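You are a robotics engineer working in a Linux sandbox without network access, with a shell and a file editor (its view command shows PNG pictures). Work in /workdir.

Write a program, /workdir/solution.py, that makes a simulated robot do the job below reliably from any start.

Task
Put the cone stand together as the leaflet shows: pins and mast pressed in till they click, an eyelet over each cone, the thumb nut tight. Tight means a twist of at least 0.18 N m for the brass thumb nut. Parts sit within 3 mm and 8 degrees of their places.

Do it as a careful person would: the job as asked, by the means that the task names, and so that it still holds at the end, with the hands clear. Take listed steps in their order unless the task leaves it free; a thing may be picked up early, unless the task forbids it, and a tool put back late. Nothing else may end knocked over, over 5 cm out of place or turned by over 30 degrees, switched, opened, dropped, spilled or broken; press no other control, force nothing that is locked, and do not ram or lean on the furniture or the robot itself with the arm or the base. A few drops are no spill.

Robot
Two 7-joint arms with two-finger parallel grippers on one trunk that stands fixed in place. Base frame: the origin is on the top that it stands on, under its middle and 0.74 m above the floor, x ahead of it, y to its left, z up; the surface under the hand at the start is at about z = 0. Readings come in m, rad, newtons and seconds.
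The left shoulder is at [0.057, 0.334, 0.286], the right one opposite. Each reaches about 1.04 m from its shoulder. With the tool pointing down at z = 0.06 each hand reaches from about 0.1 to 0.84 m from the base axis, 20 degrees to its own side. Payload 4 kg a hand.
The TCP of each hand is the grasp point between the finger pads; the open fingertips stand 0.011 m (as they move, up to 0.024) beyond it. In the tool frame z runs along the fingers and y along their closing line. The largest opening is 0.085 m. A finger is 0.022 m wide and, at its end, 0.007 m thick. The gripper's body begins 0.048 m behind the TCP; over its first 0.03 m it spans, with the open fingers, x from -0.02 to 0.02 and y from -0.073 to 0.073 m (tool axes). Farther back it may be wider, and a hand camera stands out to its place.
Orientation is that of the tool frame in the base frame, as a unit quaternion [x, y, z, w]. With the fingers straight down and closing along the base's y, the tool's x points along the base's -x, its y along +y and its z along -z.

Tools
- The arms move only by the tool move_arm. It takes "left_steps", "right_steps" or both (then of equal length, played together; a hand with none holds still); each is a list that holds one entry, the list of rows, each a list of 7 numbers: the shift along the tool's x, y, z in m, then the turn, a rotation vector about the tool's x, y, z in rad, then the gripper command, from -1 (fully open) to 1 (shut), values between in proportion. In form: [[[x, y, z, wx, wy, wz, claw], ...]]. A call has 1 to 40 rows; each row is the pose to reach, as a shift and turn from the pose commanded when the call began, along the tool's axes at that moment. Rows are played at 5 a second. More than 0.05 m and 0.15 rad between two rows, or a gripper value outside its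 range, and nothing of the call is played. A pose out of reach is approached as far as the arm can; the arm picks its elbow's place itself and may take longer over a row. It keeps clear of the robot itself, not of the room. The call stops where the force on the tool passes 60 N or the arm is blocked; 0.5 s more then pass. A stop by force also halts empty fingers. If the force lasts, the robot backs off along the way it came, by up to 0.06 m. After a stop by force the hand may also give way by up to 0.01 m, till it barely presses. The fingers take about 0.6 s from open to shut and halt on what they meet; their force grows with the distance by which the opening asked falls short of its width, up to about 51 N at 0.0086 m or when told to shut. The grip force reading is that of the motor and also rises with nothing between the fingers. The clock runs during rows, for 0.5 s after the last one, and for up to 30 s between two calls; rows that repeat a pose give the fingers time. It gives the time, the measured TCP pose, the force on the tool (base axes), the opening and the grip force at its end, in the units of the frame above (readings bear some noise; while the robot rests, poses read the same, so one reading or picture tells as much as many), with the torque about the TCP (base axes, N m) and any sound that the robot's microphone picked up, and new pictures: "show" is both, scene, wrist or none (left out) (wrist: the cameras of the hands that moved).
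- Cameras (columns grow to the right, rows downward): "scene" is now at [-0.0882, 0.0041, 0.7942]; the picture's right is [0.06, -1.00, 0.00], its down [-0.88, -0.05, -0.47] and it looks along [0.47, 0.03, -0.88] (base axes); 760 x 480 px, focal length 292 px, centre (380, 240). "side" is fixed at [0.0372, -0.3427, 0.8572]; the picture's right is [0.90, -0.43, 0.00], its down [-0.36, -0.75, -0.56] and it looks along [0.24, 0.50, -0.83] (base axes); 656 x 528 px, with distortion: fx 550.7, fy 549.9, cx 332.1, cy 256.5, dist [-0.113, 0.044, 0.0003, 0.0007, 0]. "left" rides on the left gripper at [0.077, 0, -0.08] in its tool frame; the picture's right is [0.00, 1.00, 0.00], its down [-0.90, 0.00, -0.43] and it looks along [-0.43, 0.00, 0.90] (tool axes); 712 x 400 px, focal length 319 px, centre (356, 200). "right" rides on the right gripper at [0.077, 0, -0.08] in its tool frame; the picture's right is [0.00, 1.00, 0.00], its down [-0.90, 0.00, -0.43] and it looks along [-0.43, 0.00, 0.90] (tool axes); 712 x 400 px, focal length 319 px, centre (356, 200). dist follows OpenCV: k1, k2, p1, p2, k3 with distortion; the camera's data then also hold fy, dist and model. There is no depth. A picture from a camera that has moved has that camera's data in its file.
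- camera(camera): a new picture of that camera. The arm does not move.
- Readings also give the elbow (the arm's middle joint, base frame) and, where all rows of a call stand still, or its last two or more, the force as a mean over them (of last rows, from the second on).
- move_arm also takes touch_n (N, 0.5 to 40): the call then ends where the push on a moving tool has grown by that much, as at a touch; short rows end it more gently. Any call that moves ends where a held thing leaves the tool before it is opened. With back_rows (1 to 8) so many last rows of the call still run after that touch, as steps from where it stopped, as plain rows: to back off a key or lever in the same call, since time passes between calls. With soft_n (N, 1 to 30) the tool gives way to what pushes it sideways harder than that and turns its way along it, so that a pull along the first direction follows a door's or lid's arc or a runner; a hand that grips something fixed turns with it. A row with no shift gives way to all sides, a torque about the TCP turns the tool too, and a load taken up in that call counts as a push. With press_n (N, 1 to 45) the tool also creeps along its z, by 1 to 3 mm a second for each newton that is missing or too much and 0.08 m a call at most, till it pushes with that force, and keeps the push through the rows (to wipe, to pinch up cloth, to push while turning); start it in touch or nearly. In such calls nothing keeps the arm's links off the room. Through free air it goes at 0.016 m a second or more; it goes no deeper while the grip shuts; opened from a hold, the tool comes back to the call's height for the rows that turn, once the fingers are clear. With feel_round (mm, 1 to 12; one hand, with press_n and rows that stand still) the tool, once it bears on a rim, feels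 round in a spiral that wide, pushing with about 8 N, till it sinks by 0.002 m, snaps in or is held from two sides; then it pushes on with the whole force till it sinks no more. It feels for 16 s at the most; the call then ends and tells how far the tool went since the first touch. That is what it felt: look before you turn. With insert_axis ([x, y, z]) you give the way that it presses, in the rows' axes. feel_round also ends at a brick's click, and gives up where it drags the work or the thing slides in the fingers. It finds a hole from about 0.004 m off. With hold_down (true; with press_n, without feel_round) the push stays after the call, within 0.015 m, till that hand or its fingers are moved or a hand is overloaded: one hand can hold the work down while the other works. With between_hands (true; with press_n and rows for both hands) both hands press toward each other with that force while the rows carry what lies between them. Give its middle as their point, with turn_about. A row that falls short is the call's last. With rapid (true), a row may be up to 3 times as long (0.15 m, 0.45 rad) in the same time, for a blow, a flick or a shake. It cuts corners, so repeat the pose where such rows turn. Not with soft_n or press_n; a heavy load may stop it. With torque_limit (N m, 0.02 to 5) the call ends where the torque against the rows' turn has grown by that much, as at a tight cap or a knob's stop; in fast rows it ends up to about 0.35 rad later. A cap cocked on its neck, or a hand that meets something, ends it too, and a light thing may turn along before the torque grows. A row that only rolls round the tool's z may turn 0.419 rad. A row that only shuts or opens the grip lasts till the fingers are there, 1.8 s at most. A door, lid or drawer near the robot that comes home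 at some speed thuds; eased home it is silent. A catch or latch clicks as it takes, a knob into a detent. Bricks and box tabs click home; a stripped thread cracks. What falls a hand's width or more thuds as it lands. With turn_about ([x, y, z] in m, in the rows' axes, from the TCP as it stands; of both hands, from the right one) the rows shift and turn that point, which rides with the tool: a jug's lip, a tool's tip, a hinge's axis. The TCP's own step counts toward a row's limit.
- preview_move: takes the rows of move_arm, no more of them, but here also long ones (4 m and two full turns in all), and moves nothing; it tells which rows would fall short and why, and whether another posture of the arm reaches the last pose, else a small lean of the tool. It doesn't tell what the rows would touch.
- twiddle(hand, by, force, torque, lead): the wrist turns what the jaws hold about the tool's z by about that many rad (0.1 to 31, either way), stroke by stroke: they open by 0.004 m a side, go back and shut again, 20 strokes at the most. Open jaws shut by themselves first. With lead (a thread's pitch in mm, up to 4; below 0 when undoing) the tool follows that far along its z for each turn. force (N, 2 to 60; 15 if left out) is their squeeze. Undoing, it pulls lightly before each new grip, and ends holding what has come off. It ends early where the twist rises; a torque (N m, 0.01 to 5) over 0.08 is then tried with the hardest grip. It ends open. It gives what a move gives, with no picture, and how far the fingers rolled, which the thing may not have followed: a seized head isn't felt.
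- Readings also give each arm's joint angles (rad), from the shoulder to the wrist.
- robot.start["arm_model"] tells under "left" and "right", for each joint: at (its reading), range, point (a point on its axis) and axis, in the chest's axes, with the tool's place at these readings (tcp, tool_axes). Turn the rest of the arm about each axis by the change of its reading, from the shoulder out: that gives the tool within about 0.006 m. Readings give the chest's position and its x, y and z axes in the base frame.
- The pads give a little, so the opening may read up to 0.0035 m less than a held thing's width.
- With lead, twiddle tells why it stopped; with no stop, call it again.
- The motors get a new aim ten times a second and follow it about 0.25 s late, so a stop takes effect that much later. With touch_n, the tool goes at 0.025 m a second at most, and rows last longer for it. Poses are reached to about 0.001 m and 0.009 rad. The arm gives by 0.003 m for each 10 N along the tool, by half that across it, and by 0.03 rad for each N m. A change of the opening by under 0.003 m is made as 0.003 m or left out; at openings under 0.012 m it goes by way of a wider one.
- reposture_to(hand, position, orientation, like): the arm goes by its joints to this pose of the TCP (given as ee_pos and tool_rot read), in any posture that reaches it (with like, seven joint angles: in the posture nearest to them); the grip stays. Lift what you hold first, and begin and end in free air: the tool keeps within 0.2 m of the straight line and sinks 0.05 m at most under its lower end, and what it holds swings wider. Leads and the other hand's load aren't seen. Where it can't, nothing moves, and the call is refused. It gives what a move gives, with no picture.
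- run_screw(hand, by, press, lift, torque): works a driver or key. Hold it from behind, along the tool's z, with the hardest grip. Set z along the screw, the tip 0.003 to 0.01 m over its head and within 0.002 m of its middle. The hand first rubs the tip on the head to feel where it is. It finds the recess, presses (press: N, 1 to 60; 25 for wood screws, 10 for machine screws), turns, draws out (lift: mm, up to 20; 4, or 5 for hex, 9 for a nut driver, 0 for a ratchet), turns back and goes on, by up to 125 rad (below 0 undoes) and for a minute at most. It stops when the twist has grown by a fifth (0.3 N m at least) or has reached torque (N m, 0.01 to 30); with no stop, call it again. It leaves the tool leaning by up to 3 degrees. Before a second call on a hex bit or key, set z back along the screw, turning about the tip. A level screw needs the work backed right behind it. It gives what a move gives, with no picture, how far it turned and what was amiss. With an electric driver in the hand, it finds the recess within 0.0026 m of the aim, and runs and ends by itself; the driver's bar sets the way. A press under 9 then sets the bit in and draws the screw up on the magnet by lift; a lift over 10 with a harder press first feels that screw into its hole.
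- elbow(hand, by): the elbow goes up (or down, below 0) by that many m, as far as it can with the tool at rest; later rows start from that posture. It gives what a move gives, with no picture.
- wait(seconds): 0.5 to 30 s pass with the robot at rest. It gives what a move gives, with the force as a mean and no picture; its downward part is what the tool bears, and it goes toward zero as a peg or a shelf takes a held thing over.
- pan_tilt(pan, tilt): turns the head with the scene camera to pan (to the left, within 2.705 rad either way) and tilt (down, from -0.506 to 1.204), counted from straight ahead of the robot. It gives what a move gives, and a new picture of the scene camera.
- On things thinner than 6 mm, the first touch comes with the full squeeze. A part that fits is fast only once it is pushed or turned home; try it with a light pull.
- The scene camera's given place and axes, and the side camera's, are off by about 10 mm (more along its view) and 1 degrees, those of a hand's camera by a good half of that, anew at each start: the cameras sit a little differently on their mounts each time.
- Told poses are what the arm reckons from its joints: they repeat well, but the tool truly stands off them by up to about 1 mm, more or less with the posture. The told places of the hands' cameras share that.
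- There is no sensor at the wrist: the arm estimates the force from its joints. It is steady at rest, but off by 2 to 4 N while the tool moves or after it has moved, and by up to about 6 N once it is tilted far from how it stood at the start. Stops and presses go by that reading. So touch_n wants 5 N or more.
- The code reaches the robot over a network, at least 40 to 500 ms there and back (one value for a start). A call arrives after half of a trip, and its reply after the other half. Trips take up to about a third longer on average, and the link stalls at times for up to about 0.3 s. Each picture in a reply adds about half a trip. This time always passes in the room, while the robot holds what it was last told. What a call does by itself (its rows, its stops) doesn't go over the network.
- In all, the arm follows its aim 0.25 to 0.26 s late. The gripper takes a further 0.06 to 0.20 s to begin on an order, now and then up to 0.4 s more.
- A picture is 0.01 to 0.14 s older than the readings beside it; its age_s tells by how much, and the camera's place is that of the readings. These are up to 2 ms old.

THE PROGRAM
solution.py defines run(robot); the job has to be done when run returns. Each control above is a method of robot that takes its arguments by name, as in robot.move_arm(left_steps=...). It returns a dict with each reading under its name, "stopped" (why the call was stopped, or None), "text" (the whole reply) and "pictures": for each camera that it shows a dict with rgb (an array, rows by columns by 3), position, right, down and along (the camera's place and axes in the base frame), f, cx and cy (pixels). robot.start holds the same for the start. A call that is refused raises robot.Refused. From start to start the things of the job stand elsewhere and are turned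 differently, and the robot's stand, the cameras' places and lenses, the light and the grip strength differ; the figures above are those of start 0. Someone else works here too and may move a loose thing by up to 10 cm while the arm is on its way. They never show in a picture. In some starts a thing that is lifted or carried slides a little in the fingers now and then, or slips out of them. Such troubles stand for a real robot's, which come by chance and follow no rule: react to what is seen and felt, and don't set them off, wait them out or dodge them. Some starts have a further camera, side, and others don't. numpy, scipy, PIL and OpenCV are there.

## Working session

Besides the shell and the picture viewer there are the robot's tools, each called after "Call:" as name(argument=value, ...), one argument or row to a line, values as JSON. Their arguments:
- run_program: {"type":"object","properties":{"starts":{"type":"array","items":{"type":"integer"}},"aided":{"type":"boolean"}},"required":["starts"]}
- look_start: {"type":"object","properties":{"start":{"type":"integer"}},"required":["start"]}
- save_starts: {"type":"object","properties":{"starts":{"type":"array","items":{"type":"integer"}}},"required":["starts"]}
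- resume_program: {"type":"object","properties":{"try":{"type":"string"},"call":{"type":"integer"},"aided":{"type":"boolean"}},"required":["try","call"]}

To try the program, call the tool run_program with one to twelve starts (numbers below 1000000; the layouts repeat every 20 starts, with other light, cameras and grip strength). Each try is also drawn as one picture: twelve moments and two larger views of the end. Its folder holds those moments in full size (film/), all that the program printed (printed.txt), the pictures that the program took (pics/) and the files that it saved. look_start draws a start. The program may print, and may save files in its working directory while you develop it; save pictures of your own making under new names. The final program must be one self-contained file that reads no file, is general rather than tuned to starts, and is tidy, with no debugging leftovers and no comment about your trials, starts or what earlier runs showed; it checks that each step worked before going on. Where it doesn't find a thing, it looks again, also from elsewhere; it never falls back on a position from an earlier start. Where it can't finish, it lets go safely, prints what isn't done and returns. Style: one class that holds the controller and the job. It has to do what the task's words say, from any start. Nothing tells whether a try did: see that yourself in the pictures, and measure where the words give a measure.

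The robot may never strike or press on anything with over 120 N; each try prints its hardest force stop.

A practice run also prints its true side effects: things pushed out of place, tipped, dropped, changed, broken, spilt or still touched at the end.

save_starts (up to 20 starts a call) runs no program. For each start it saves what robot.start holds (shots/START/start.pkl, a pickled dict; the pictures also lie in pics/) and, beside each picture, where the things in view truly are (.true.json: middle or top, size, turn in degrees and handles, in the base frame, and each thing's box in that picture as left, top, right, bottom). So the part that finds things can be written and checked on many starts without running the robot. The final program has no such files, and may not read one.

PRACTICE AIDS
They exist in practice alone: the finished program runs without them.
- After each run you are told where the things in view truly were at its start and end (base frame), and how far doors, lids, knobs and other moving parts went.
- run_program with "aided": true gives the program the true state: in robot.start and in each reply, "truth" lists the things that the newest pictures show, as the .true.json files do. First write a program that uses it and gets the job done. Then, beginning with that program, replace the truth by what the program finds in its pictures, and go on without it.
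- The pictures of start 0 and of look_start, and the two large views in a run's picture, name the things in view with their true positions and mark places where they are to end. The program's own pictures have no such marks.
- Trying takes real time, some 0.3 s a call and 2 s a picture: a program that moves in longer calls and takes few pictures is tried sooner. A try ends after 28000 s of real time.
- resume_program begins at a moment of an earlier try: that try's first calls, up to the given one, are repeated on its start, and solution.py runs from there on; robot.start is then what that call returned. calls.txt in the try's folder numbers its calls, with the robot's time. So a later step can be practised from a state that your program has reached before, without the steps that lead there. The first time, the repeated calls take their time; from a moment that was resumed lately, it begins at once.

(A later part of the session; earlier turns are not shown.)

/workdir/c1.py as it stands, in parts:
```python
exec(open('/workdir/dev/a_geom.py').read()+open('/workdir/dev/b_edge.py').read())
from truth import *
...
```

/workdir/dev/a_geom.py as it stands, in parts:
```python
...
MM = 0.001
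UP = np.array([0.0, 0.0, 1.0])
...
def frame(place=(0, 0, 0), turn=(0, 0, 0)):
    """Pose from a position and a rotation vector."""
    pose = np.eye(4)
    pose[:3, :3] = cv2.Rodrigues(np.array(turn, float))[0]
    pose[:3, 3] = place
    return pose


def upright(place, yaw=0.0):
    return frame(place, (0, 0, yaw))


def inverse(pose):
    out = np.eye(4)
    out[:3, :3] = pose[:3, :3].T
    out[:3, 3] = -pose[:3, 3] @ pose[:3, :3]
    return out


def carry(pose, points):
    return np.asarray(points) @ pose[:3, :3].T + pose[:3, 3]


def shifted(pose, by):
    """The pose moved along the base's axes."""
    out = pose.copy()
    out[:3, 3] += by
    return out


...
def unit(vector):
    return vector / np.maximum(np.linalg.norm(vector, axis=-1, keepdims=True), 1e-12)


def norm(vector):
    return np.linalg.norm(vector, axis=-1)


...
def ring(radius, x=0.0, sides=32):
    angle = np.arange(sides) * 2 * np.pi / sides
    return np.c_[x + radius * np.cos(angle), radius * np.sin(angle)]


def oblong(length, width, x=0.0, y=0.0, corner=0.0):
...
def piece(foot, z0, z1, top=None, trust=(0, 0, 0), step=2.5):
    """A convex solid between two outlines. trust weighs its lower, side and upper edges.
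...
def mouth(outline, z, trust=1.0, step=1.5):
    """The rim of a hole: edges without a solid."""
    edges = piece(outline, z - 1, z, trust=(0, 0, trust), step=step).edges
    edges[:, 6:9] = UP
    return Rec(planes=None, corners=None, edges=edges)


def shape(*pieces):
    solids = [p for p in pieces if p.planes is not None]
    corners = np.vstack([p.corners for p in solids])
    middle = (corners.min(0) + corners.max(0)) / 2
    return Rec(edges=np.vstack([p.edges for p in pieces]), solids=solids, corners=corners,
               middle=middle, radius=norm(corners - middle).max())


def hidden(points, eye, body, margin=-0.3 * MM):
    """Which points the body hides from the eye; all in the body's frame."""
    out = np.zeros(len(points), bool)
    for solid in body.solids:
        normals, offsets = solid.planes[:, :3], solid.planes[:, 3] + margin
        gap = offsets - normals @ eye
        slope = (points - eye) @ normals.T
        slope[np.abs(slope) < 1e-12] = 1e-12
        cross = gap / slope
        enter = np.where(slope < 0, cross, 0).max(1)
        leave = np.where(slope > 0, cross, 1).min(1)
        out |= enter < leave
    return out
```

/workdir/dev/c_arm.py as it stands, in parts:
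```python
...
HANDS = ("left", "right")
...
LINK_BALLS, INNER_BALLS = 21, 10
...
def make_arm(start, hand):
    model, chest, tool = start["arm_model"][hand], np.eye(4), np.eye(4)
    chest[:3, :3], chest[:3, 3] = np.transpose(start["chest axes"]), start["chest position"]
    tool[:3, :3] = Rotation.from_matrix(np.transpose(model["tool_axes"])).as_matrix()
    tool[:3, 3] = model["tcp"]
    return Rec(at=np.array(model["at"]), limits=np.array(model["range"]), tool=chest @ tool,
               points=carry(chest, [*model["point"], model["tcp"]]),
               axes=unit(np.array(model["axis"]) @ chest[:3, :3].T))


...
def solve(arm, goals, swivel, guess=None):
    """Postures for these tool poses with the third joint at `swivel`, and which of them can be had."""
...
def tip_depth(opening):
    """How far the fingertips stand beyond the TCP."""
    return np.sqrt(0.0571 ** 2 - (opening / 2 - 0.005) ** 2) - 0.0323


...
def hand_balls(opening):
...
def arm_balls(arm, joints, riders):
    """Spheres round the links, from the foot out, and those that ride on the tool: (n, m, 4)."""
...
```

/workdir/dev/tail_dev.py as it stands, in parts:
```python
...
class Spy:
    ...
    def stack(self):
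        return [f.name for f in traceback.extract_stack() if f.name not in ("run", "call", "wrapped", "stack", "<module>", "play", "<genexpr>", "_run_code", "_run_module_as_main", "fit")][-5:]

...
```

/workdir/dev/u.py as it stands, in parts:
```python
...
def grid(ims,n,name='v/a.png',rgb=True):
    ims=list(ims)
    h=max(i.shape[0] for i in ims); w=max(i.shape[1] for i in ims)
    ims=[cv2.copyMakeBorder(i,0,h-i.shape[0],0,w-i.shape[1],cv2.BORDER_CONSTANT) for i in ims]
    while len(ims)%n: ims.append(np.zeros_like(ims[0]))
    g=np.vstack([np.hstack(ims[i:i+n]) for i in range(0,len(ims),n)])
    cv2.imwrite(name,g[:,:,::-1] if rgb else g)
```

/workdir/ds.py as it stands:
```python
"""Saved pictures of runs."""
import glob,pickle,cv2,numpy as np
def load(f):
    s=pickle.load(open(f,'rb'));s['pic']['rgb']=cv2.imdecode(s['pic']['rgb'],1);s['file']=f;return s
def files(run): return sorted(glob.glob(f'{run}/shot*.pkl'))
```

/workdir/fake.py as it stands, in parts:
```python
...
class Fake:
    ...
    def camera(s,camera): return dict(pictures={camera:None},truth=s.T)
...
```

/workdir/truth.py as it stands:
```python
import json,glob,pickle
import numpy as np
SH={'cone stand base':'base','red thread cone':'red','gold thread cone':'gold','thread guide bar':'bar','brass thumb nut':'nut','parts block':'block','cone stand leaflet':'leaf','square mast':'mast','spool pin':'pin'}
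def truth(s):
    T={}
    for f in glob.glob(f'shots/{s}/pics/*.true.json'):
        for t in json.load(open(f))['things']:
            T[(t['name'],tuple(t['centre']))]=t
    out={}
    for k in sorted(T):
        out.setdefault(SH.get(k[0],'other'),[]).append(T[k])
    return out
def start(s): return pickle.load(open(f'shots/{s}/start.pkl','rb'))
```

View /workdir/v/a.png

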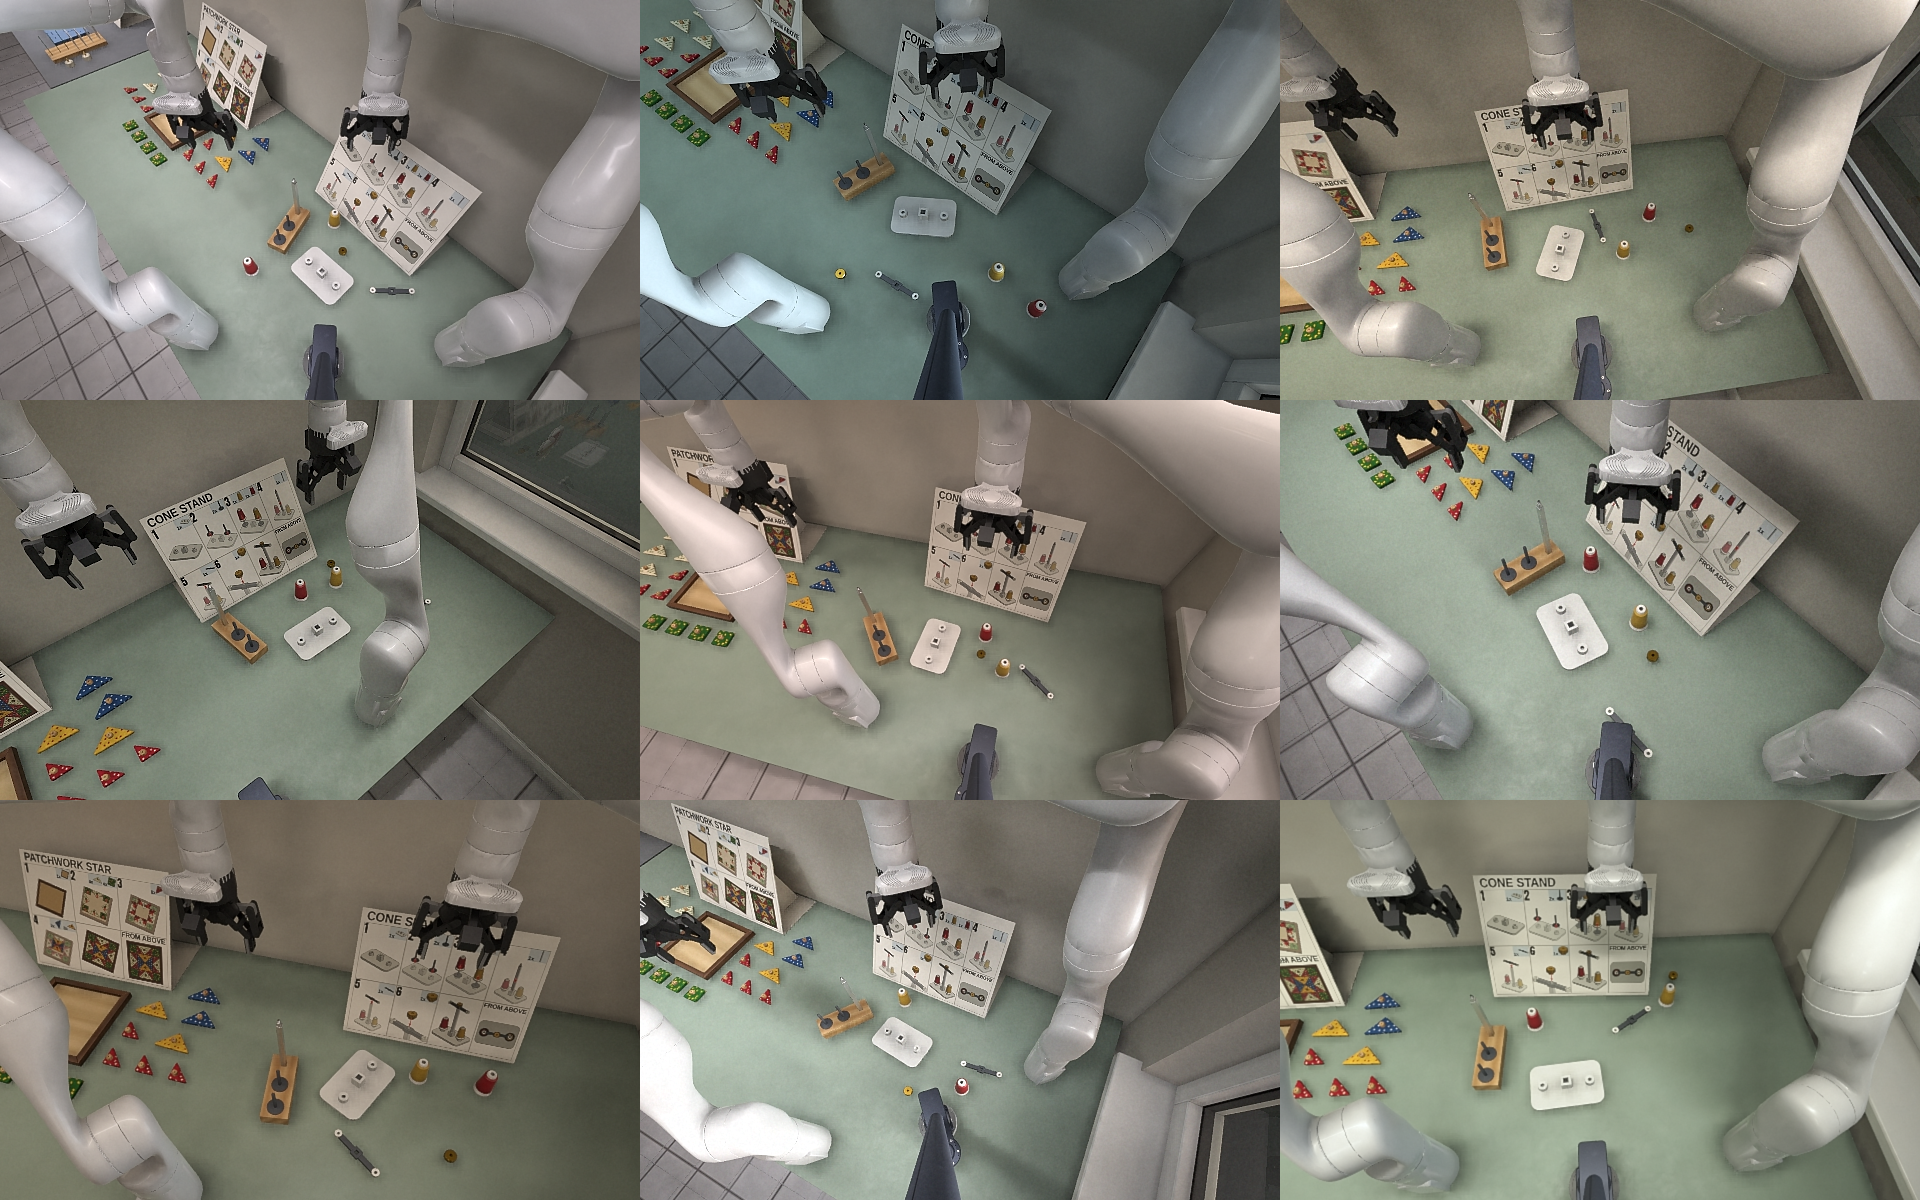

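```bash
cd /workdir && cp -r dev dev_v1 && python3 - <<'E'
import re
s=open('dev/a_geom.py').read()
old=s[s.index('def shape(*pieces):'):s.index('def hidden(')]
new='''def border(length, width, x=0.0):
    """Points round an oblong, more of them on its longer sides."""
    corners = oblong(length, width, x)
    return np.vstack([np.linspace(a, b, max(1, round(16 * norm(b - a) / (2 * length + 2 * width))), endpoint=False)
                      for a, b in zip(corners, np.roll(corners, -1, 0))])


def mark(colour, outline, *heights, shown=True):
    """Points at which a picture shows that colour or, round about a thing, does not."""
    return Rec(colour=colour, shown=shown, points=np.vstack([np.c_[outline, np.full(len(outline), z)] for z in heights]) * MM)


def shape(*pieces, marks=()):
    solids = [p for p in pieces if p.planes is not None]
    corners = np.vstack([p.corners for p in solids])
    middle = (corners.min(0) + corners.max(0)) / 2
    return Rec(edges=np.vstack([p.edges for p in pieces]), solids=solids, corners=corners,
               middle=middle, radius=norm(corners - middle).max(), marks=list(marks))


def joined(carrier, riders):
    """One body from a carrier and the (body, pose) that ride on it."""
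    whole = Rec(**vars(carrier))
    for body, pose in riders:
        turn, edges = pose[:3, :3].T, body.edges
        edges = np.c_[carry(pose, edges[:, :3]), (edges[:, 3:12].reshape(-1, 3) @ turn).reshape(-1, 9), edges[:, 12:]]
        planes = [solid.planes @ inverse(pose).T[[0, 1, 2, 3]].T * [1, 1, 1, 1] for solid in body.solids]
        planes = [np.c_[s.planes[:, :3] @ turn, s.planes[:, 3] + s.planes[:, :3] @ turn @ pose[:3, 3]] for s in body.solids]
        whole.edges = np.vstack([whole.edges, edges])
        whole.solids = whole.solids + [Rec(planes=p, corners=carry(pose, s.corners)) for p, s in zip(planes, body.solids)]
        whole.marks = whole.marks + [Rec(colour=m.colour, shown=True, points=carry(pose, m.points)) for m in body.marks[:1]]
    return whole


'''
new=new.replace('''        planes = [solid.planes @ inverse(pose).T[[0, 1, 2, 3]].T * [1, 1, 1, 1] for solid in body.solids]\n''','')
s=s.replace(old,new)
open('dev/a_geom.py','w').write(s)
E
cat > dev/b_parts.py <<'E'


# ---------------------------------------------------------------- the parts, each with its foot at z = 0

def cone(colour):
    return shape(piece(ring(21), 0, 2, trust=(0.5, 0, 0.5)), piece(ring(19), 5.5, 56, ring(14.5), trust=(1, 1, 0.3)),
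                 piece(ring(14.5), 56, 59, ring(12)), piece(ring(10), 59, 66, trust=(1, 1, 1)), mouth(ring(4.5), 66),
                 marks=[mark(colour, ring(12.5, sides=8), 12, 30), mark("pale", ring(7, sides=6), 65),
                        mark(colour, ring(36, sides=12), 0, shown=False)])


BASE = shape(piece(oblong(170, 110, corner=20), 0, 10, trust=(0.3, 0, 1), step=4),
             piece(oblong(24, 24), 10, 35, trust=(0.2, 0.2, 0.5)), mouth(oblong(12.4, 12.4), 35),
             *[piece(ring(11, x), 10, 22, trust=(0.2, 0.2, 0.2)) for x in (-55, 55)],
             *[mouth(ring(4.1, x, 20), 22) for x in (-55, 55)],
             marks=[mark("white", border(146, 92), 8), mark("white", border(192, 132), 5, shown=False)])
BLOCK = shape(piece(oblong(160, 60), 0, 32, trust=(0.5, 0.5, 1), step=3),
              marks=[mark("wood", border(148, 48), 6, 29), mark("wood", border(204, 104), 16, shown=False)])
PIN = shape(piece(ring(4, sides=16), 0, 11, trust=(1, 1, 0), step=1.5), piece(ring(19, sides=48), 11, 14, trust=(1, 0, 1)),
            piece(ring(4, sides=16), 14, 68, trust=(0, 1, 0)),
            piece(ring(4, sides=16), 68, 71, ring(2, sides=16), trust=(0, 0.5, 0.5)),
            marks=[mark("dark", ring(13, sides=8), 13), mark("dark", ring(0, sides=1), 25, 38, 51, 64),
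                   mark("dark", ring(26, sides=12), 12, shown=False)])
MAST = shape(piece(oblong(12, 12), 0, 170.5, trust=(1, 1, 1)), piece(oblong(7.5, 7.5), 170.5, 178.5, trust=(0, 1, 1), step=1.5),
             piece(ring(3, sides=16), 178.5, 186, trust=(0, 1, 1), step=1.5))
BAR = shape(piece(oblong(102, 12), 0, 8, trust=(0.5, 0, 1)), piece(oblong(20, 20), 0, 9, trust=(0.5, 0.5, 1)),
            mouth(oblong(8.2, 8.2), 9), *[piece(ring(8, x), 0, 8.5, trust=(0.2, 0.2, 1)) for x in (-55, 55)],
            *[mouth(ring(2.7, x, 16), 8.5) for x in (-55, 55)],
            marks=[mark("dark", border(80, 3), 5), mark("pale", np.vstack([ring(5, x, 4) for x in (-55, 55)]), 8),
                   mark("dark", border(140, 34), 4, shown=False)])
NUT = shape(piece(ring(7), 0, 7), piece(ring(12.5), 7, 16, trust=(0.3, 0.5, 0)),
            piece(ring(12.5), 16, 17, ring(11.7), trust=(0, 0, 1)), mouth(ring(3, sides=16), 17),
            marks=[mark("gold", ring(8, sides=8), 14), mark("gold", ring(20, sides=12), 10, shown=False)])
LEAFLET = shape(piece(oblong(420, 193), 0, 265, oblong(420, 1, y=56.5), trust=(0.5, 1, 1), step=10),
                marks=[mark("paper", np.linspace((-195, -87), (195, -87), 12), 16),
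                       mark("paper", [(-198, 48), (198, 48), (-198, -20), (198, -20)], 0)])
LEAFLET.marks = [Rec(colour="paper", shown=True, points=MM * np.array([(x, -96.5 + 153 * t, 265 * t) for x, t in
                     [(x, 0.05) for x in np.linspace(-195, 195, 10)] + [(x, t) for x in (-198, 198) for t in (0.3, 0.6, 0.93)]])),
                 mark("table", np.linspace((-200, -112), (200, -112), 10), 0),
                 mark("table", [(x, y) for x in (-232, 232) for y in (-90, -60)], 0)]
# In the leaflet's frame: the wall behind it, and the leaflet with the strip beside it where others stand.
WALL = shape(piece(oblong(4000, 200, y=185), 0, 1500),
             piece(oblong(1440, 200, x=-500), 0, 272, oblong(1440, 50, x=-500, y=75)))
TABLE = shape(piece(oblong(4000, 4000), -200, 0))
HEAD_POST = shape(piece(ring(46, sides=12), 0, 90), piece(oblong(190, 52, x=-37), 88, 125),
                  piece(oblong(34, 28, x=-3), 125, 760, oblong(34, 28, x=-150)),
                  piece(oblong(140, 180, x=-120), 740, 880))


def loose(body, sides, width, tips, entry, seat, along=0, clicks=False):
    """A part to fit, in mm. sides: how many turns about its axis look alike; width: what the fingers
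    close on; tips: the fingertips' height on it; entry and seat: the height of its foot where it
    meets its counterpart and where it ends; along: its place on the base's long axis."""
    return Rec(body=body, sides=sides, width=width * MM, opening=(1.3 * width + 18) * MM, tips=tips * MM,
               entry=entry * MM, seat=upright((along * MM, 0, seat * MM)), clicks=clicks)


ROUND = 24
STEPS = {
    "first pin": loose(PIN, ROUND, width=8, tips=16, entry=23, seat=12, along=-55, clicks=True),
    "second pin": loose(PIN, ROUND, width=8, tips=16, entry=23, seat=12, along=55, clicks=True),
    "red cone": loose(cone("red"), ROUND, width=34, tips=20, entry=83, seat=26, along=-55),
    "gold cone": loose(cone("gold"), ROUND, width=34, tips=20, entry=83, seat=26, along=55),
    "mast": loose(MAST, 4, width=12, tips=116, entry=35, seat=11, clicks=True),
    "guide bar": loose(BAR, 2, width=20, tips=1.5, entry=197, seat=181.5),
    "thumb nut": loose(NUT, ROUND, width=25, tips=6, entry=197, seat=190.5),
}
PARTS = {"base": Rec(body=BASE, sides=2), "block": Rec(body=BLOCK, sides=2), "leaflet": Rec(body=LEAFLET, sides=1), **STEPS}
IN_BLOCK = {"first pin": upright((-55 * MM, 0, 21 * MM)), "second pin": upright((0, 0, 21 * MM)),
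            "mast": upright((55 * MM, 0, 8 * MM))}
E
cat > dev/d_sight.py <<'E'


# ---------------------------------------------------------------- pictures

# Ranges of brightness, redness and yellowness, as logarithms against the green table nearby.
COLOURS = {"table": ((-0.6, 0.25), (-0.05, 0.04), (-0.045, 0.045)), "paper": ((-0.3, 1.2), (0.03, 0.25), (-0.15, 0.1)),
           "white": ((0.05, 1.2), (0.02, 0.22), (-0.2, 0.04)), "pale": ((-0.15, 1.2), (0.02, 0.35), (-0.2, 0.2)),
           "dark": ((-2.0, -0.3), (-0.08, 0.2), (-0.3, 0.0)), "wood": ((-1.0, 0.5), (0.18, 0.55), (0.08, 0.48)),
           "red": ((-2.0, 0.3), (0.6, 2.0), (-0.35, 0.2)), "gold": ((-1.8, 0.8), (0.12, 0.6), (0.35, 2.5))}


def against_table(rgb):
    """Each pixel's brightness, redness and yellowness, less those of the table round it."""
    red, green, blue = cv2.split(np.log(cv2.GaussianBlur(rgb, (0, 0), 0.7) + 8))
    tone = cv2.merge([0.3 * red + 0.5 * green + 0.2 * blue, red - green, green - blue])
    small = cv2.resize(tone, None, fx=0.125, fy=0.125, interpolation=cv2.INTER_AREA)
    greenness = 0.6 * small[..., 2] - small[..., 1]
    plain = (small[..., 0] > np.percentile(small[..., 0], 75) - 0.9) & (small[..., 2] < np.median(small[..., 2]) + 0.25)
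    table = np.median(small[plain & (np.abs(greenness - np.percentile(greenness[plain], 85)) < 0.03)], 0)
    for spread in (10, 5):
        weight = np.exp(-0.5 * norm((small - table) / np.float32([0.45, 0.045, 0.05])) ** 2)
        table = ((cv2.GaussianBlur(small * weight[..., None], (0, 0), spread) + 0.01 * table)
                 / (cv2.GaussianBlur(weight, (0, 0), spread)[..., None] + 0.01))
    return tone - cv2.resize(table, tone.shape[1::-1])


def make_view(picture):
    """A picture with its camera. `free` is 1 where nothing of the robot stands before the scene."""
    rgb = np.float32(picture["rgb"])
    told = np.eye(4)
    told[:3, :3] = Rotation.from_matrix(np.column_stack([picture[axis] for axis in ("right", "down", "along")])).as_matrix()
    told[:3, 3] = picture["position"]
    relative, likeness = against_table(rgb), {}
    for colour, ranges in COLOURS.items():
        low, high = np.float32(ranges).T
        inside = np.minimum(relative - low, high - relative) / np.float32([0.2, 0.05, 0.05])
        likeness[colour] = np.clip(inside + 0.5, 0, 1).prod(2)
    tone = cv2.GaussianBlur(rgb, (0, 0), 0.6) @ np.float32([[0.3, 1.2, 0], [0.5, -1.2, 0.7], [0.2, 0, -0.7]])
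    return Rec(tone=tone, likeness=likeness, told=told, pose=told, f=picture["f"], size=np.array(rgb.shape[1::-1]),
               centre=np.array([picture["cx"], picture["cy"]]) - 0.5, free=np.ones(rgb.shape[:2], np.float32))


def project(view, points):
    local = (np.asarray(points) - view.pose[:3, 3]) @ view.pose[:3, :3]
    return view.centre + view.f * local[..., :2] / np.maximum(local[..., 2:], 1e-3)


def sample(image, pixels, outside=0.0):
    spots = np.asarray(pixels, np.float32).clip(-1000, 3000)
    rows = np.resize(spots, (-(-spots.size // 2048), 1024, 2))
    out = cv2.remap(image, rows, None, cv2.INTER_LINEAR, borderMode=cv2.BORDER_CONSTANT, borderValue=outside)
    return out.reshape((-1,) + image.shape[2:])[:spots.size // 2].reshape(spots.shape[:-1] + image.shape[2:])


def screened(view, solids, margin):
    """The view with these convex sets of points, and so many pixels round them, no longer free."""
    free = view.free.copy()
    for points in solids:
        points = points[(points - view.pose[:3, 3]) @ view.pose[:3, 2] > 0.01]
        if len(points) > 2:
            hull = cv2.convexHull(project(view, points).round().astype(np.int32))
            cv2.fillConvexPoly(free, hull, 0)
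            cv2.polylines(free, [hull], True, 0, 2 * margin)
    return Rec(**{**vars(view), "free": free})


# ---------------------------------------------------------------- finding a body by its colours

def colour_scores(view, body, poses):
    """How well the body's marks agree with the picture at each of these poses, from 0 to 1."""
    scores = np.ones(len(poses))
    for group in body.marks:
        pixels = project(view, group.points @ poses[:, :3, :3].swapaxes(1, 2) + poses[:, None, :3, 3])
        agrees = sample(view.likeness[group.colour], pixels)
        free = sample(view.free, pixels)
        agrees = free * agrees + 0.4 * (1 - free) if group.shown else 1 - free * agrees - 0.15 * (1 - free)
        scores *= agrees.mean(1) ** (1 if group.shown else 2)
    return scores


def best_poses(view, body, rest, places, yaws, count):
    """Of the body's rest pose at all these places and turns, those that its marks favour, well apart."""
    first = body.marks[0]
    middle, reach = carry(rest, first.points).mean(0), norm(first.points - first.points.mean(0)).max()
    depth = np.median((places - view.pose[:3, 3]) @ view.pose[:3, 2])
    size = 2 * int(0.4 * reach * view.f / max(depth, 0.1)) + 3
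    nearby = cv2.blur(view.likeness[first.colour] * view.free, (size, size))
    places = places[sample(nearby, project(view, places + middle * UP)) > 0.1]
    if len(places) == 0:
        return []
    poses = np.repeat([upright((0, 0, 0), yaw) @ rest for yaw in yaws], len(places), 0)
    poses[:, :3, 3] += np.tile(places, (len(yaws), 1)) - np.c_[poses[:, :2, :3] @ first.points.mean(0) + poses[:, :2, 3], np.zeros(len(poses))]
    scores = np.concatenate([colour_scores(view, body, some) for some in np.array_split(poses, 1 + len(poses) // 20000)])
    best = []
    while len(best) < count and scores.max() > 0.08:
        best.append(poses[scores.argmax()])
        scores[norm(poses[:, :3, 3] - best[-1][:3, 3]) < 0.6 * body.radius] = 0
    return best


# ---------------------------------------------------------------- measuring a body by its edges

def match_edges(view, body, pose, reach):
    """For each of the body's edge samples that is in sight, the picture's edge within `reach` pixels across it."""
    eye, edges = carry(inverse(pose), view.pose[:3, 3]), body.edges
    first, second = [((eye - edges[:, :3]) * edges[:, i:i + 3]).sum(1) > 0 for i in (6, 9)]
    edges = edges[np.where(edges[:, 13] > 0, first | second, first != second)]
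    edges = edges[~hidden(edges[:, :3], eye, body)]
    pixels = project(view, carry(pose, edges[:, :3]))
    seen = (sample(view.free, pixels) > 0.99) & (np.abs(pixels - view.size / 2) < view.size / 2 - reach - 4).all(1)
    share, edges, pixels = seen.mean(), edges[seen], pixels[seen]
    if len(edges) < 6:
        return None
    along = unit(project(view, carry(pose, edges[:, :3] + 0.2 * MM * edges[:, 3:6])) - pixels)
    across = along[:, ::-1] * [1, -1]
    steps = np.arange(-reach - 1.5, reach + 1.6, 0.5)
    line = pixels[:, None] + steps[:, None] * across[:, None]
    profile = sum(sample(view.tone, line + side * along[:, None]) for side in (-1, 0, 1)) / 3
    slope = norm(profile[:, 4:] - profile[:, :-4])
    before, here, after, steps = slope[:, :-2], slope[:, 1:-1], slope[:, 2:], steps[3:-3]
    contrast = here / (12 + np.maximum(profile[:, 5:-1, 0], profile[:, 1:-5, 0]))
    peaks = (here >= before) & (here > after)
    rows, best = np.arange(len(edges)), (peaks * np.sqrt(contrast) * np.exp(-0.5 * (steps / reach) ** 2)).argmax(1)
    a, b, c = before[rows, best], here[rows, best], after[rows, best]
    offset = steps[best] + np.clip(0.25 * (a - c) / np.minimum(a - 2 * b + c, -1e-6), -0.25, 0.25)
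    strength = peaks[rows, best] * np.clip((contrast[rows, best] - 0.03) / 0.09, 0, 1)
    return Rec(points=edges[:, :3], across=across, offset=offset, strength=strength, trust=edges[:, 12], share=share)


def fit_edges(views, body, pose, doubt, mount_doubt, reaches):
    """Shifts and turns the body, and the camera on its mount, till the body's edges lie on the pictures'.

    The doubts tell how far each may be off: along and about the base's axes, and the camera's own.
    Gives the pose, the mount's change, the share of edges in sight and the share of these that match.
    """
    scale, change, start = np.r_[doubt, mount_doubt], np.zeros(12), pose
    result = Rec(pose=pose, mount=np.eye(4), share=0.0, support=0.0)
    for reach in reaches:
        normal, pull, matched, wanted, shares = np.eye(12), -change, 0.0, 1e-9, [0.0]
        for view in views:
            view = Rec(**{**vars(view), "pose": view.pose @ result.mount})
            match = match_edges(view, body, result.pose, reach)
            if match is not None:
                points = carry(result.pose, match.points)
                local = (points - view.pose[:3, 3]) @ view.pose[:3, :3]
                by_local = view.f / local[:, 2:] * np.c_[match.across, -(match.across * local[:, :2]).sum(1) / local[:, 2]]
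                by_point = by_local @ view.pose[:3, :3].T
                slope = scale * np.c_[by_point, np.cross(points - result.pose[:3, 3], by_point), -by_local, np.cross(by_local, local)]
                weight = match.trust * match.strength / (1 + (match.offset / max(0.5, reach / 3)) ** 2)
                noise = 0.5 + (reach / 3) ** 2
                normal += slope.T @ (slope * weight[:, None]) / noise
                pull = pull + slope.T @ (weight * match.offset) / noise
                matched += (match.trust * match.strength * np.exp(-0.5 * (match.offset / 0.9) ** 2)).sum()
                wanted += match.trust.sum()
                shares.append(match.share)
        change = change + np.linalg.solve(normal, pull)
        step = scale * change
        pose = frame(turn=step[3:6]) @ start
        pose[:3, 3] = start[:3, 3] + step[:3]
        result = Rec(pose=pose, mount=frame(step[6:9], step[9:]), share=max(shares), support=matched / wanted)
    return result
E
cat > ev.py <<'E'
"""Helpers to try the vision on saved pictures."""
import sys,time,json
exec(''.join(open('/workdir/dev/'+f).read() for f in ('a_geom.py','b_parts.py','c_arm.py','d_sight.py')))
from truth import truth,start
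from ds import files,load
from dev.u import grid
np.set_printoptions(precision=2,suppress=True,linewidth=200)
def toolpose(st,h): return frame(st[h+'_ee_pos'],Rotation.from_quat(st[h+'_tool_rot']).as_rotvec())
E
python3 - <<'E'
exec(open('/workdir/ev.py').read())
import os;os.chdir('/workdir')
out=[]
col=dict(table=(0,90,0),paper=(120,120,160),white=(255,255,255),dark=(0,0,255),wood=(200,120,60),red=(255,0,0),gold=(255,255,0))
def cls(p):
    t=time.time();v=make_view(p);t=time.time()-t
    im=np.zeros(p['rgb'].shape)
    for k,c in col.items(): a=v.likeness[k][...,None];im=im*(1-a)+a*c
    return cv2.resize(im.astype(np.uint8),(475,285),interpolation=cv2.INTER_AREA)
for s in (0,1,3,5,8,11,13,17): out.append(cls(start(s)['pictures']['scene']))
for r,i in (('010_start2',0),('010_start2',9),('010_start2',24),('010_start2',33),('010_start4',5),('010_start5',30),('010_start8',21),('010_start9',36)): out.append(cls(load(files('runs/'+r)[i])['pic']))
grid(out,4)
E
```

```text
(no output)
```

View /workdir/v/a.png

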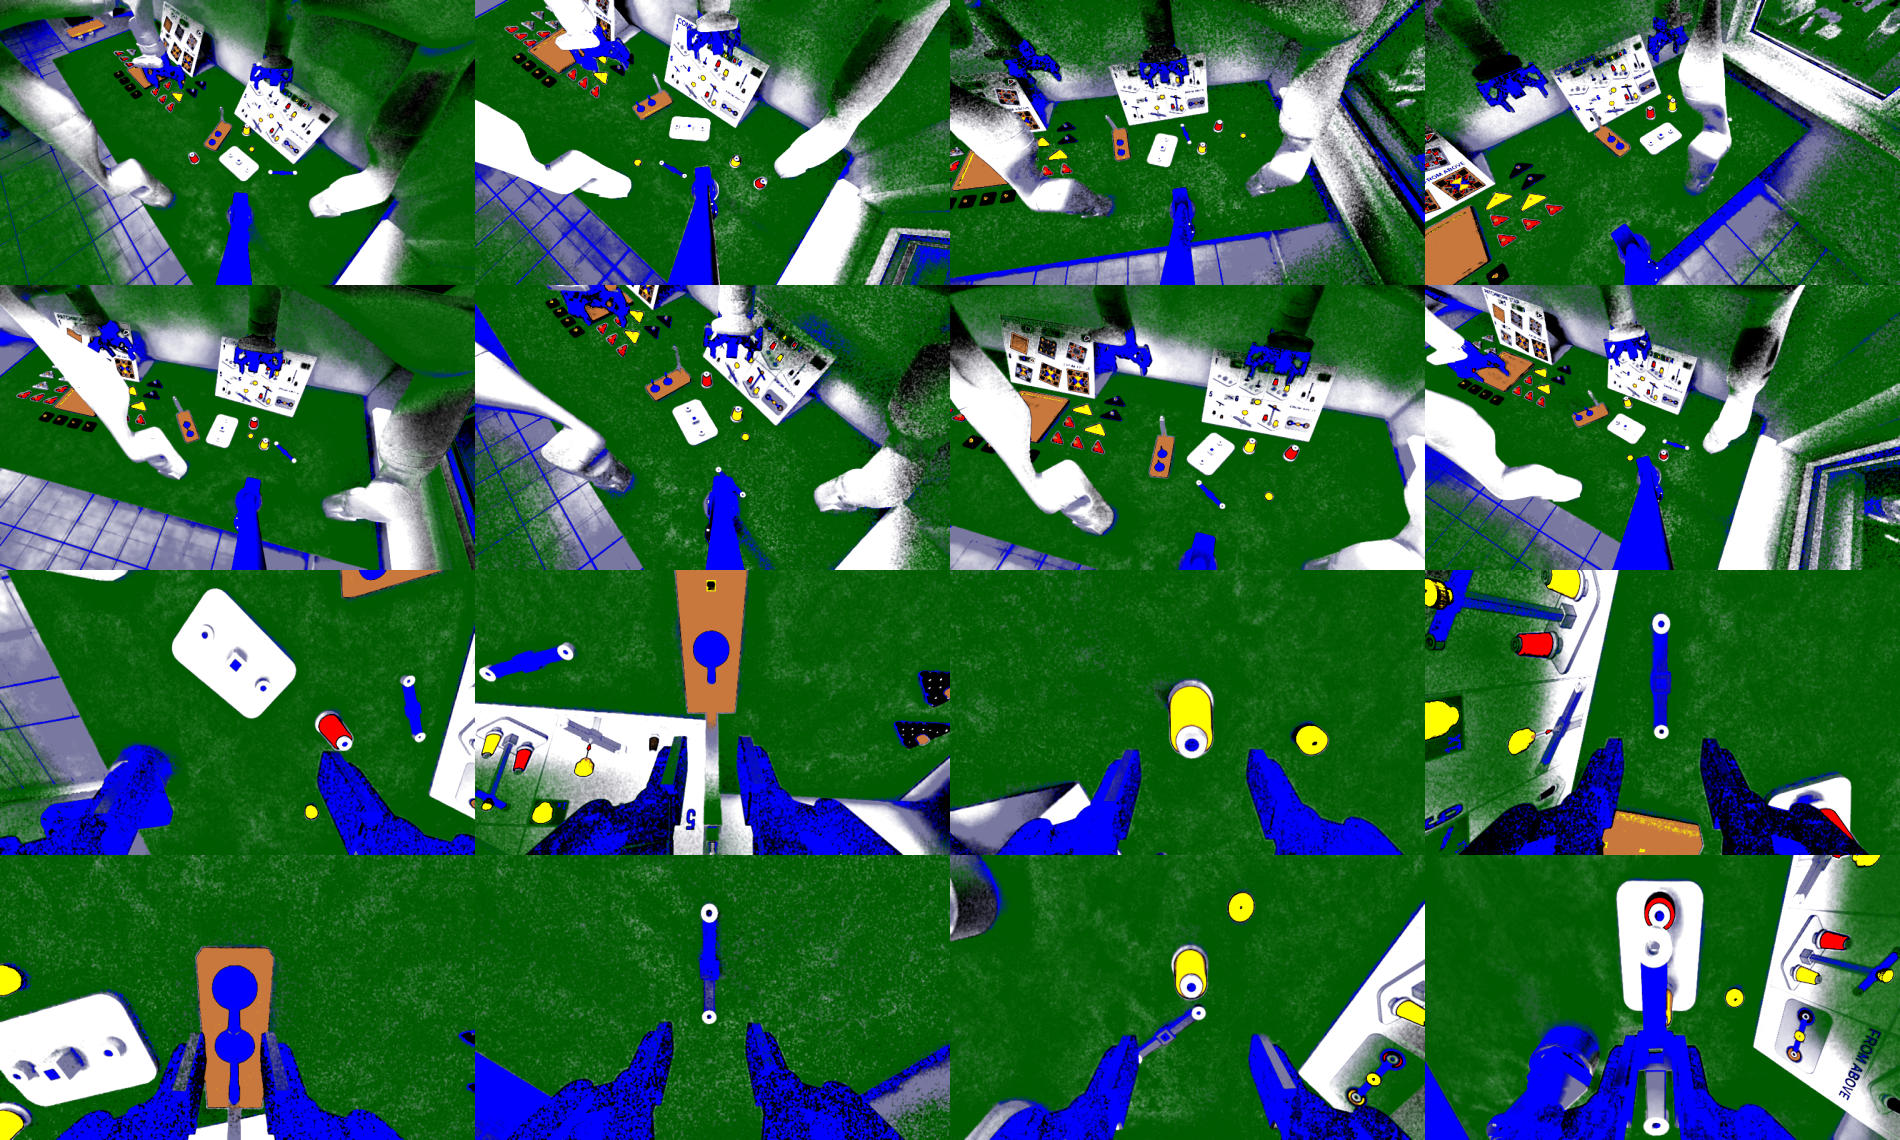

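```bash
cd /workdir && python3 - <<'E'
s=open('dev/d_sight.py').read()
old=s[s.index('    for spread in (10, 5):'):s.index('    return tone - cv2.resize')]
new='''    overall = table
    for spread in (10, 5):
        weight = np.clip(1.5 - 0.6 * norm((small - table) / np.float32([0.45, 0.04, 0.045])), 0, 1)
        weight *= np.abs(greenness - 0.6 * overall[2] + overall[1]) < 0.07
        table = ((cv2.GaussianBlur(small * weight[..., None], (0, 0), spread) + 0.02 * table)
                 / (cv2.GaussianBlur(weight, (0, 0), spread)[..., None] + 0.02))
'''
s=s.replace(old,new).replace('"dark": ((-2.0, -0.3), (-0.08, 0.2), (-0.3, 0.0))','"dark": ((-2.0, -0.12), (-0.06, 0.2), (-0.3, -0.04))')
s=s.replace('''# ---------------------------------------------------------------- finding a body by its colours''','''def finger_solids(opening):
    """The corners of both fingers' links, in the tool's frame."""
    half, tip = opening / 2, tip_depth(opening)
    links = [(12, [(0, 0), (7.5, 0), (0, -38), (12, -38)]),
             (14, [(5, -20), (12, -20), (5, -56), (30, -42), (38, -52), (30, -62)])]
    links = [(wide * MM, np.array(outline) * MM + (half, tip)) for wide, outline in links]
    links.append((0.02, np.array([links[1][1][2], links[1][1][2] + (0.01, 0.01), (0.007, -0.08), (0.02, -0.08)])))
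    links.append((0.02, np.array([links[1][1][3], links[1][1][4], (0.02, -0.08), (0.05 + half / 2, -0.08)])))
    return [np.array([(x, side * y, z) for x in (-wide, wide) for y, z in outline]) for wide, outline in links for side in (1, -1)]


# ---------------------------------------------------------------- finding a body by its colours''')
open('dev/d_sight.py','w').write(s)
E
cat > t1.py <<'E'
exec(open('/workdir/ev.py').read())
out=[]
for r,i in (('010_start2',1),('010_start2',5),('010_start2',7),('010_start2',17),('010_start2',24),('010_start2',31),('010_start2',36),('010_start2',41),('010_start9',36)):
    s=load(files('runs/'+r)[i]);h=s['camera'];v=make_view(s['pic']);T=toolpose(s['state'],h);w=s['state'][h+'_width']
    v=screened(v,[carry(T,p) for p in finger_solids(w)],1)
    im=np.clip(s['pic']['rgb']*1.0,0,255);im=(255*(im/255)**.6).astype(np.uint8)
    c,_=cv2.findContours((v.free<.5).astype(np.uint8),cv2.RETR_LIST,cv2.CHAIN_APPROX_NONE);cv2.drawContours(im,c,-1,(255,0,255),1)
    out.append(im[150:,40:672])
grid(out,3)
E
python3 t1.py
```

```text
(no output)
```

View /workdir/v/a.png

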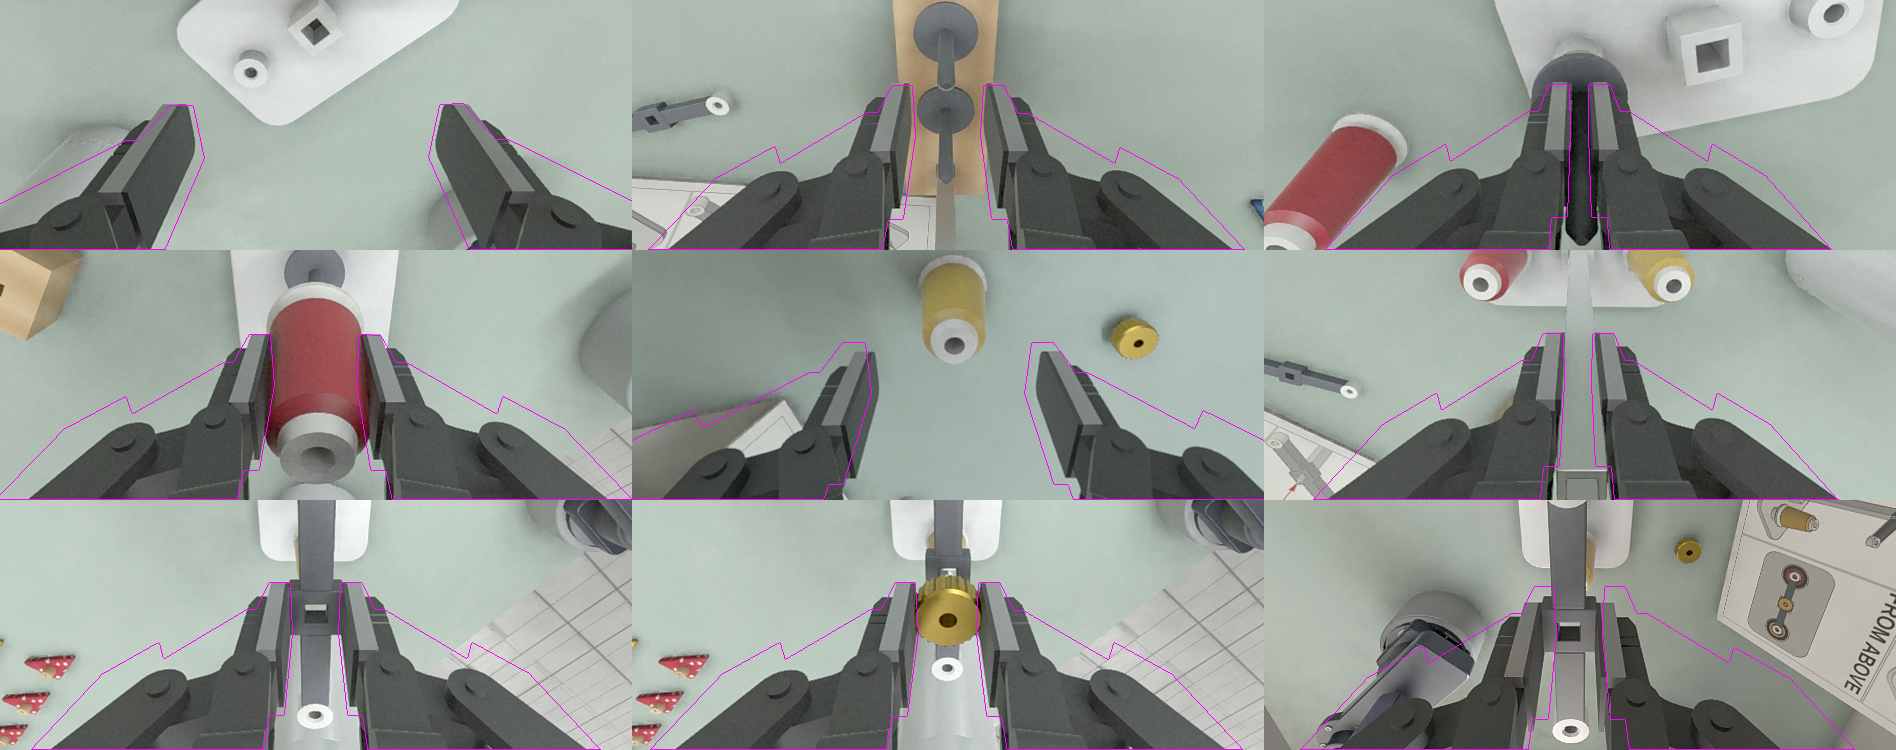

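```bash
cd /workdir && python3 - <<'E'
s=open('dev/d_sight.py').read()
a=s.index('def finger_solids');b=s.index('# ---------------------------------------------------------------- finding a body')
s=s[:a]+'''def finger_solids(opening):
    """The corners of the fingers' pads and links, in the tool's frame."""
    outlines = ((12, [(0, 0), (8, 0), (0, -38), (12, -38)]), (17, [(4, -20), (13, -18), (42, -52), (42, -75), (2, -75)]))
    return [np.array([(x * MM, side * (opening / 2 + y * MM), tip_depth(opening) + z * MM) for x in (-wide, wide) for y, z in outline])
            for wide, outline in outlines for side in (1, -1)]


def ball_solids(spheres):
    return list(spheres[:, None, :3] + spheres[:, None, 3:] * unit(np.indices((3, 3, 3)).reshape(3, -1).T - 1.0))


'''+s[b:]
a=s.index('def best_poses');b=s.index('# ---------------------------------------------------------------- measuring a body')
s=s[:a]+'''def best_poses(view, body, rests, places, count):
    """Of the body in these rest poses with its middle over these places, the poses that its marks favour, well apart."""
    first = body.marks[0]
    middle = first.points.mean(0)
    depth = max(view.pose[2, 3], 0.1)
    size = 2 * int(0.4 * norm(first.points - middle).max() * view.f / depth) + 3
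    nearby = cv2.blur(view.likeness[first.colour] * view.free, (size, size))
    places = places[sample(nearby, project(view, places + carry(rests[0], middle) * UP)) > 0.1]
    if len(places) == 0:
        return []
    poses = np.repeat([shifted(rest, carry(rest, middle) * [-1, -1, 0]) for rest in rests], len(places), 0)
    places = np.tile(places, (len(rests), 1))
    poses[:, :3, 3] += places
    scores = np.concatenate([colour_scores(view, body, some) for some in np.array_split(poses, 1 + len(poses) // 20000)])
    best = []
    while len(best) < count and scores.max() > 0.06:
        best.append(poses[scores.argmax()])
        scores[norm(places - places[scores.argmax()]) < 0.6 * body.radius] = 0
    return best


'''+s[b:]
open('dev/d_sight.py','w').write(s)
E
cat > t2.py <<'E'
exec(open('/workdir/ev.py').read())
KEY={'leaflet':'leaf','base':'base','block':'block','red cone':'red','gold cone':'gold','guide bar':'bar','thumb nut':'nut'}
def mkview(d,cam):
    v=make_view(d['pictures'][cam]);sol=[s.corners for s in HEAD_POST.solids]
    for h in HANDS:
        sp=arm_balls(make_arm(d,h),np.array([d[h+'_joint angles']]),hand_balls(.085))[0]
        sol+=ball_solids(sp[:LINK_BALLS-1] if h==cam else sp)+[carry(toolpose(d,h),p) for p in finger_solids(.085)]
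    return screened(v,sol,3)
res={}
for s in map(int,sys.argv[2:]) if sys.argv[2:] else range(20):
    d=start(s);T=truth(s);cam=sys.argv[1];v=mkview(d,cam);line=f'{s:2d}';t0=time.time()
    for name,k in KEY.items():
        body=PARTS[name].body
        if name=='block': body=joined(body,[(PARTS[n].body,p) for n,p in IN_BLOCK.items()])
        step={'leaflet':.014,'base':.007,'block':.007}.get(name,.004)
        places=np.stack(np.meshgrid(np.arange(-.15,.8,step),np.arange(-.85,.7,step),[0]),-1).reshape(-1,3)
        n={'leaflet':90,'base':24,'block':60,'guide bar':36}.get(name,1)
        rests=[upright((0,0,0),a*(np.pi if name in('base','guide bar') else 2*np.pi)/n) for a in range(n)]
        out=[]
        for p in best_poses(v,body,rests,places,3):
            r=np.clip(v.f*step*1.3/norm(p[:3,3]-v.pose[:3,3]),2.5,14)
            f=fit_edges([v],body,p,[.01,.01,0,0,0,.15*(n>1)],[.008]*3+[.015]*3,[r,r,max(r/2,2),2,1.5,1.5])
            vv=Rec(**{**vars(v),'pose':v.pose@f.mount})
            c=colour_scores(vv,body,f.pose[None])[0]
            err=norm(np.array(T[k][0]['centre'][:2])-f.pose[:2,3]) if k in T else 9
            out.append((c,f.support,f.share,err))
        good=[o for o in out if o[3]<.04];bad=[o for o in out if o[3]>=.04]
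        g=max(good,key=lambda o:o[0]*o[1]) if good else None;b=max(bad,key=lambda o:o[0]*o[1]) if bad else None
        line+=f' |{k[:2]} '+(f'{g[0]*100:2.0f} {g[1]*100:2.0f} {g[3]*1e3:2.0f}mm' if g else '    --    ')+(f' x{b[0]*100:2.0f} {b[1]*100:2.0f}' if b else '       ')
    print(line,f'{time.time()-t0:.1f}s',flush=True)
E
OMP_NUM_THREADS=1 python3 t2.py scene
```

```text
 0 |le 65 80 12mm x51 25 |ba 98 91  6mm x47 47 |bl 65 86 10mm x26 51 |re 83 81 12mm x30 47 |go 88 81 15mm x35 27 |ba 100 79 17mm x47 40 |nu 98 79 20mm x53 57 2.2s
 1 |le     --     x17 22 |ba     --     x44 50 |bl     --            |re     --            |go     --     x12 29 |ba     --     x30 56 |nu     --     x38 59 0.4s
 2 |le 66 94 21mm x48 17 |ba 96 91 19mm x50 41 |bl 72 88 21mm x34 54 |re 82 82 17mm x25 51 |go 85 88 17mm x25 25 |ba 99 76 23mm x27 19 |nu 100 81 20mm x76 70 1.6s
 3 |le 100 88 16mm x51 13 |ba 94 90  9mm x39 42 |bl 66 85 13mm x30 55 |re 85 85  2mm x20 57 |go 79 84  4mm x19 34 |ba 99 77  8mm x38 62 |nu 100 74  4mm x61 58 1.8s
 4 |le     --     x33 21 |ba     --     x40 33 |bl 18 85  7mm x 8 69 |re     --     x23 37 |go     --     x31 24 |ba     --     x23 34 |nu     --     x70 62 0.9s
 5 |le     --     x22 16 |ba     --     x47 53 |bl     --            |re     --     x35 46 |go     --     x33 32 |ba     --     x21 60 |nu     --     x96 71 0.8s
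 6 |le 93 90  2mm x54 21 |ba 92 89  7mm x48 63 |bl 63 84  2mm x28 54 |re 68 78  8mm x20 58 |go 83 70  3mm x21 35 |ba 98 78  8mm x37 49 |nu 97 72 19mm x69 63 1.9s
 7 |le     --     x24 20 |ba     --     x42 31 |bl     --            |re     --     x13 38 |go     --     x15 38 |ba     --     x11 61 |nu     --     x52 65 0.4s
 8 |le     --     x27  7 |ba     --     x42 43 |bl     --            |re     --     x21 54 |go     --     x23 47 |ba     --     x27 65 |nu     --     x54 75 0.7s
 9 |le     --     x28 32 |ba     --     x56 44 |bl     --     x 6 39 |re     --     x15 40 |go     --     x23 26 |ba     --     x15 48 |nu     --     x47 43 0.6s
10 |le     --     x 9 23 |ba     --     x32  6 |bl     --            |re     --            |go     --            |ba     --     x26 28 |nu     --            0.5s
11 |le 59 83 19mm x38 18 |ba 97 89 13mm x49 43 |bl 86 84 10mm x38 45 |re 74 83 23mm x26 38 |go 84 85 19mm x33 21 |ba 73 79 11mm x51 29 |nu 100 80 13mm x75 56 1.6s
12 |le 93 87 12mm x53 18 |ba 96 87 18mm x46 38 |bl 83 79  9mm x36 52 |re 54 78 22mm x23 49 |go 81 83 28mm x21 46 |ba 100 71 30mm x42 50 |nu 98 72 26mm x88 57 1.9s
13 |le 100 89 16mm x54 11 |ba 97 89 12mm x49 32 |bl 99 84 11mm x44 48 |re 91 85  9mm x25 27 |go 84 87 11mm x26 35 |ba 99 82 12mm x51 44 |nu 100 86 12mm x92 61 1.2s
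14 |le 96 83 18mm x30 54 |ba 96 89 11mm x54 60 |bl 85 89 13mm x39 57 |re 93 84 14mm x22 32 |go 88 87 15mm x26 41 |ba 100 79 12mm x44 49 |nu 100 71 13mm x87 59 1.7s
15 |le 67 66 27mm x48 15 |ba 99 91  6mm x47 40 |bl 62 87  6mm x29 47 |re 75 82  6mm x25 42 |go 68 84  9mm x26 32 |ba 99 87  7mm x47 29 |nu 100 85  4mm x72 52 1.6s
16 |le 96 90  2mm x61 16 |ba 98 88  5mm x48 29 |bl 89 85  7mm x39 51 |re 65 80  8mm x26 45 |go 88 85  2mm x30 29 |ba 100 80  4mm x58 62 |nu 100 97 11mm x87 57 1.5s
17 |le     --     x25 28 |ba     --     x41 98 |bl     --            |re     --     x11 32 |go     --     x27 27 |ba     --     x17 31 |nu     --     x57 67 0.5s
18 |le     --     x10 11 |ba     --     x43  3 |bl     --            |re     --            |go     --            |ba     --     x27 38 |nu     --            0.4s
19 |le 95 93 37mm x37 31 |ba 98 86 28mm x48 31 |bl 83 79 34mm x36 50 |re 87 81 38mm x22 50 |go 80 83 34mm x24 18 |ba 100 75 33mm x37 57 |nu     --     x100 82 1.9s
```

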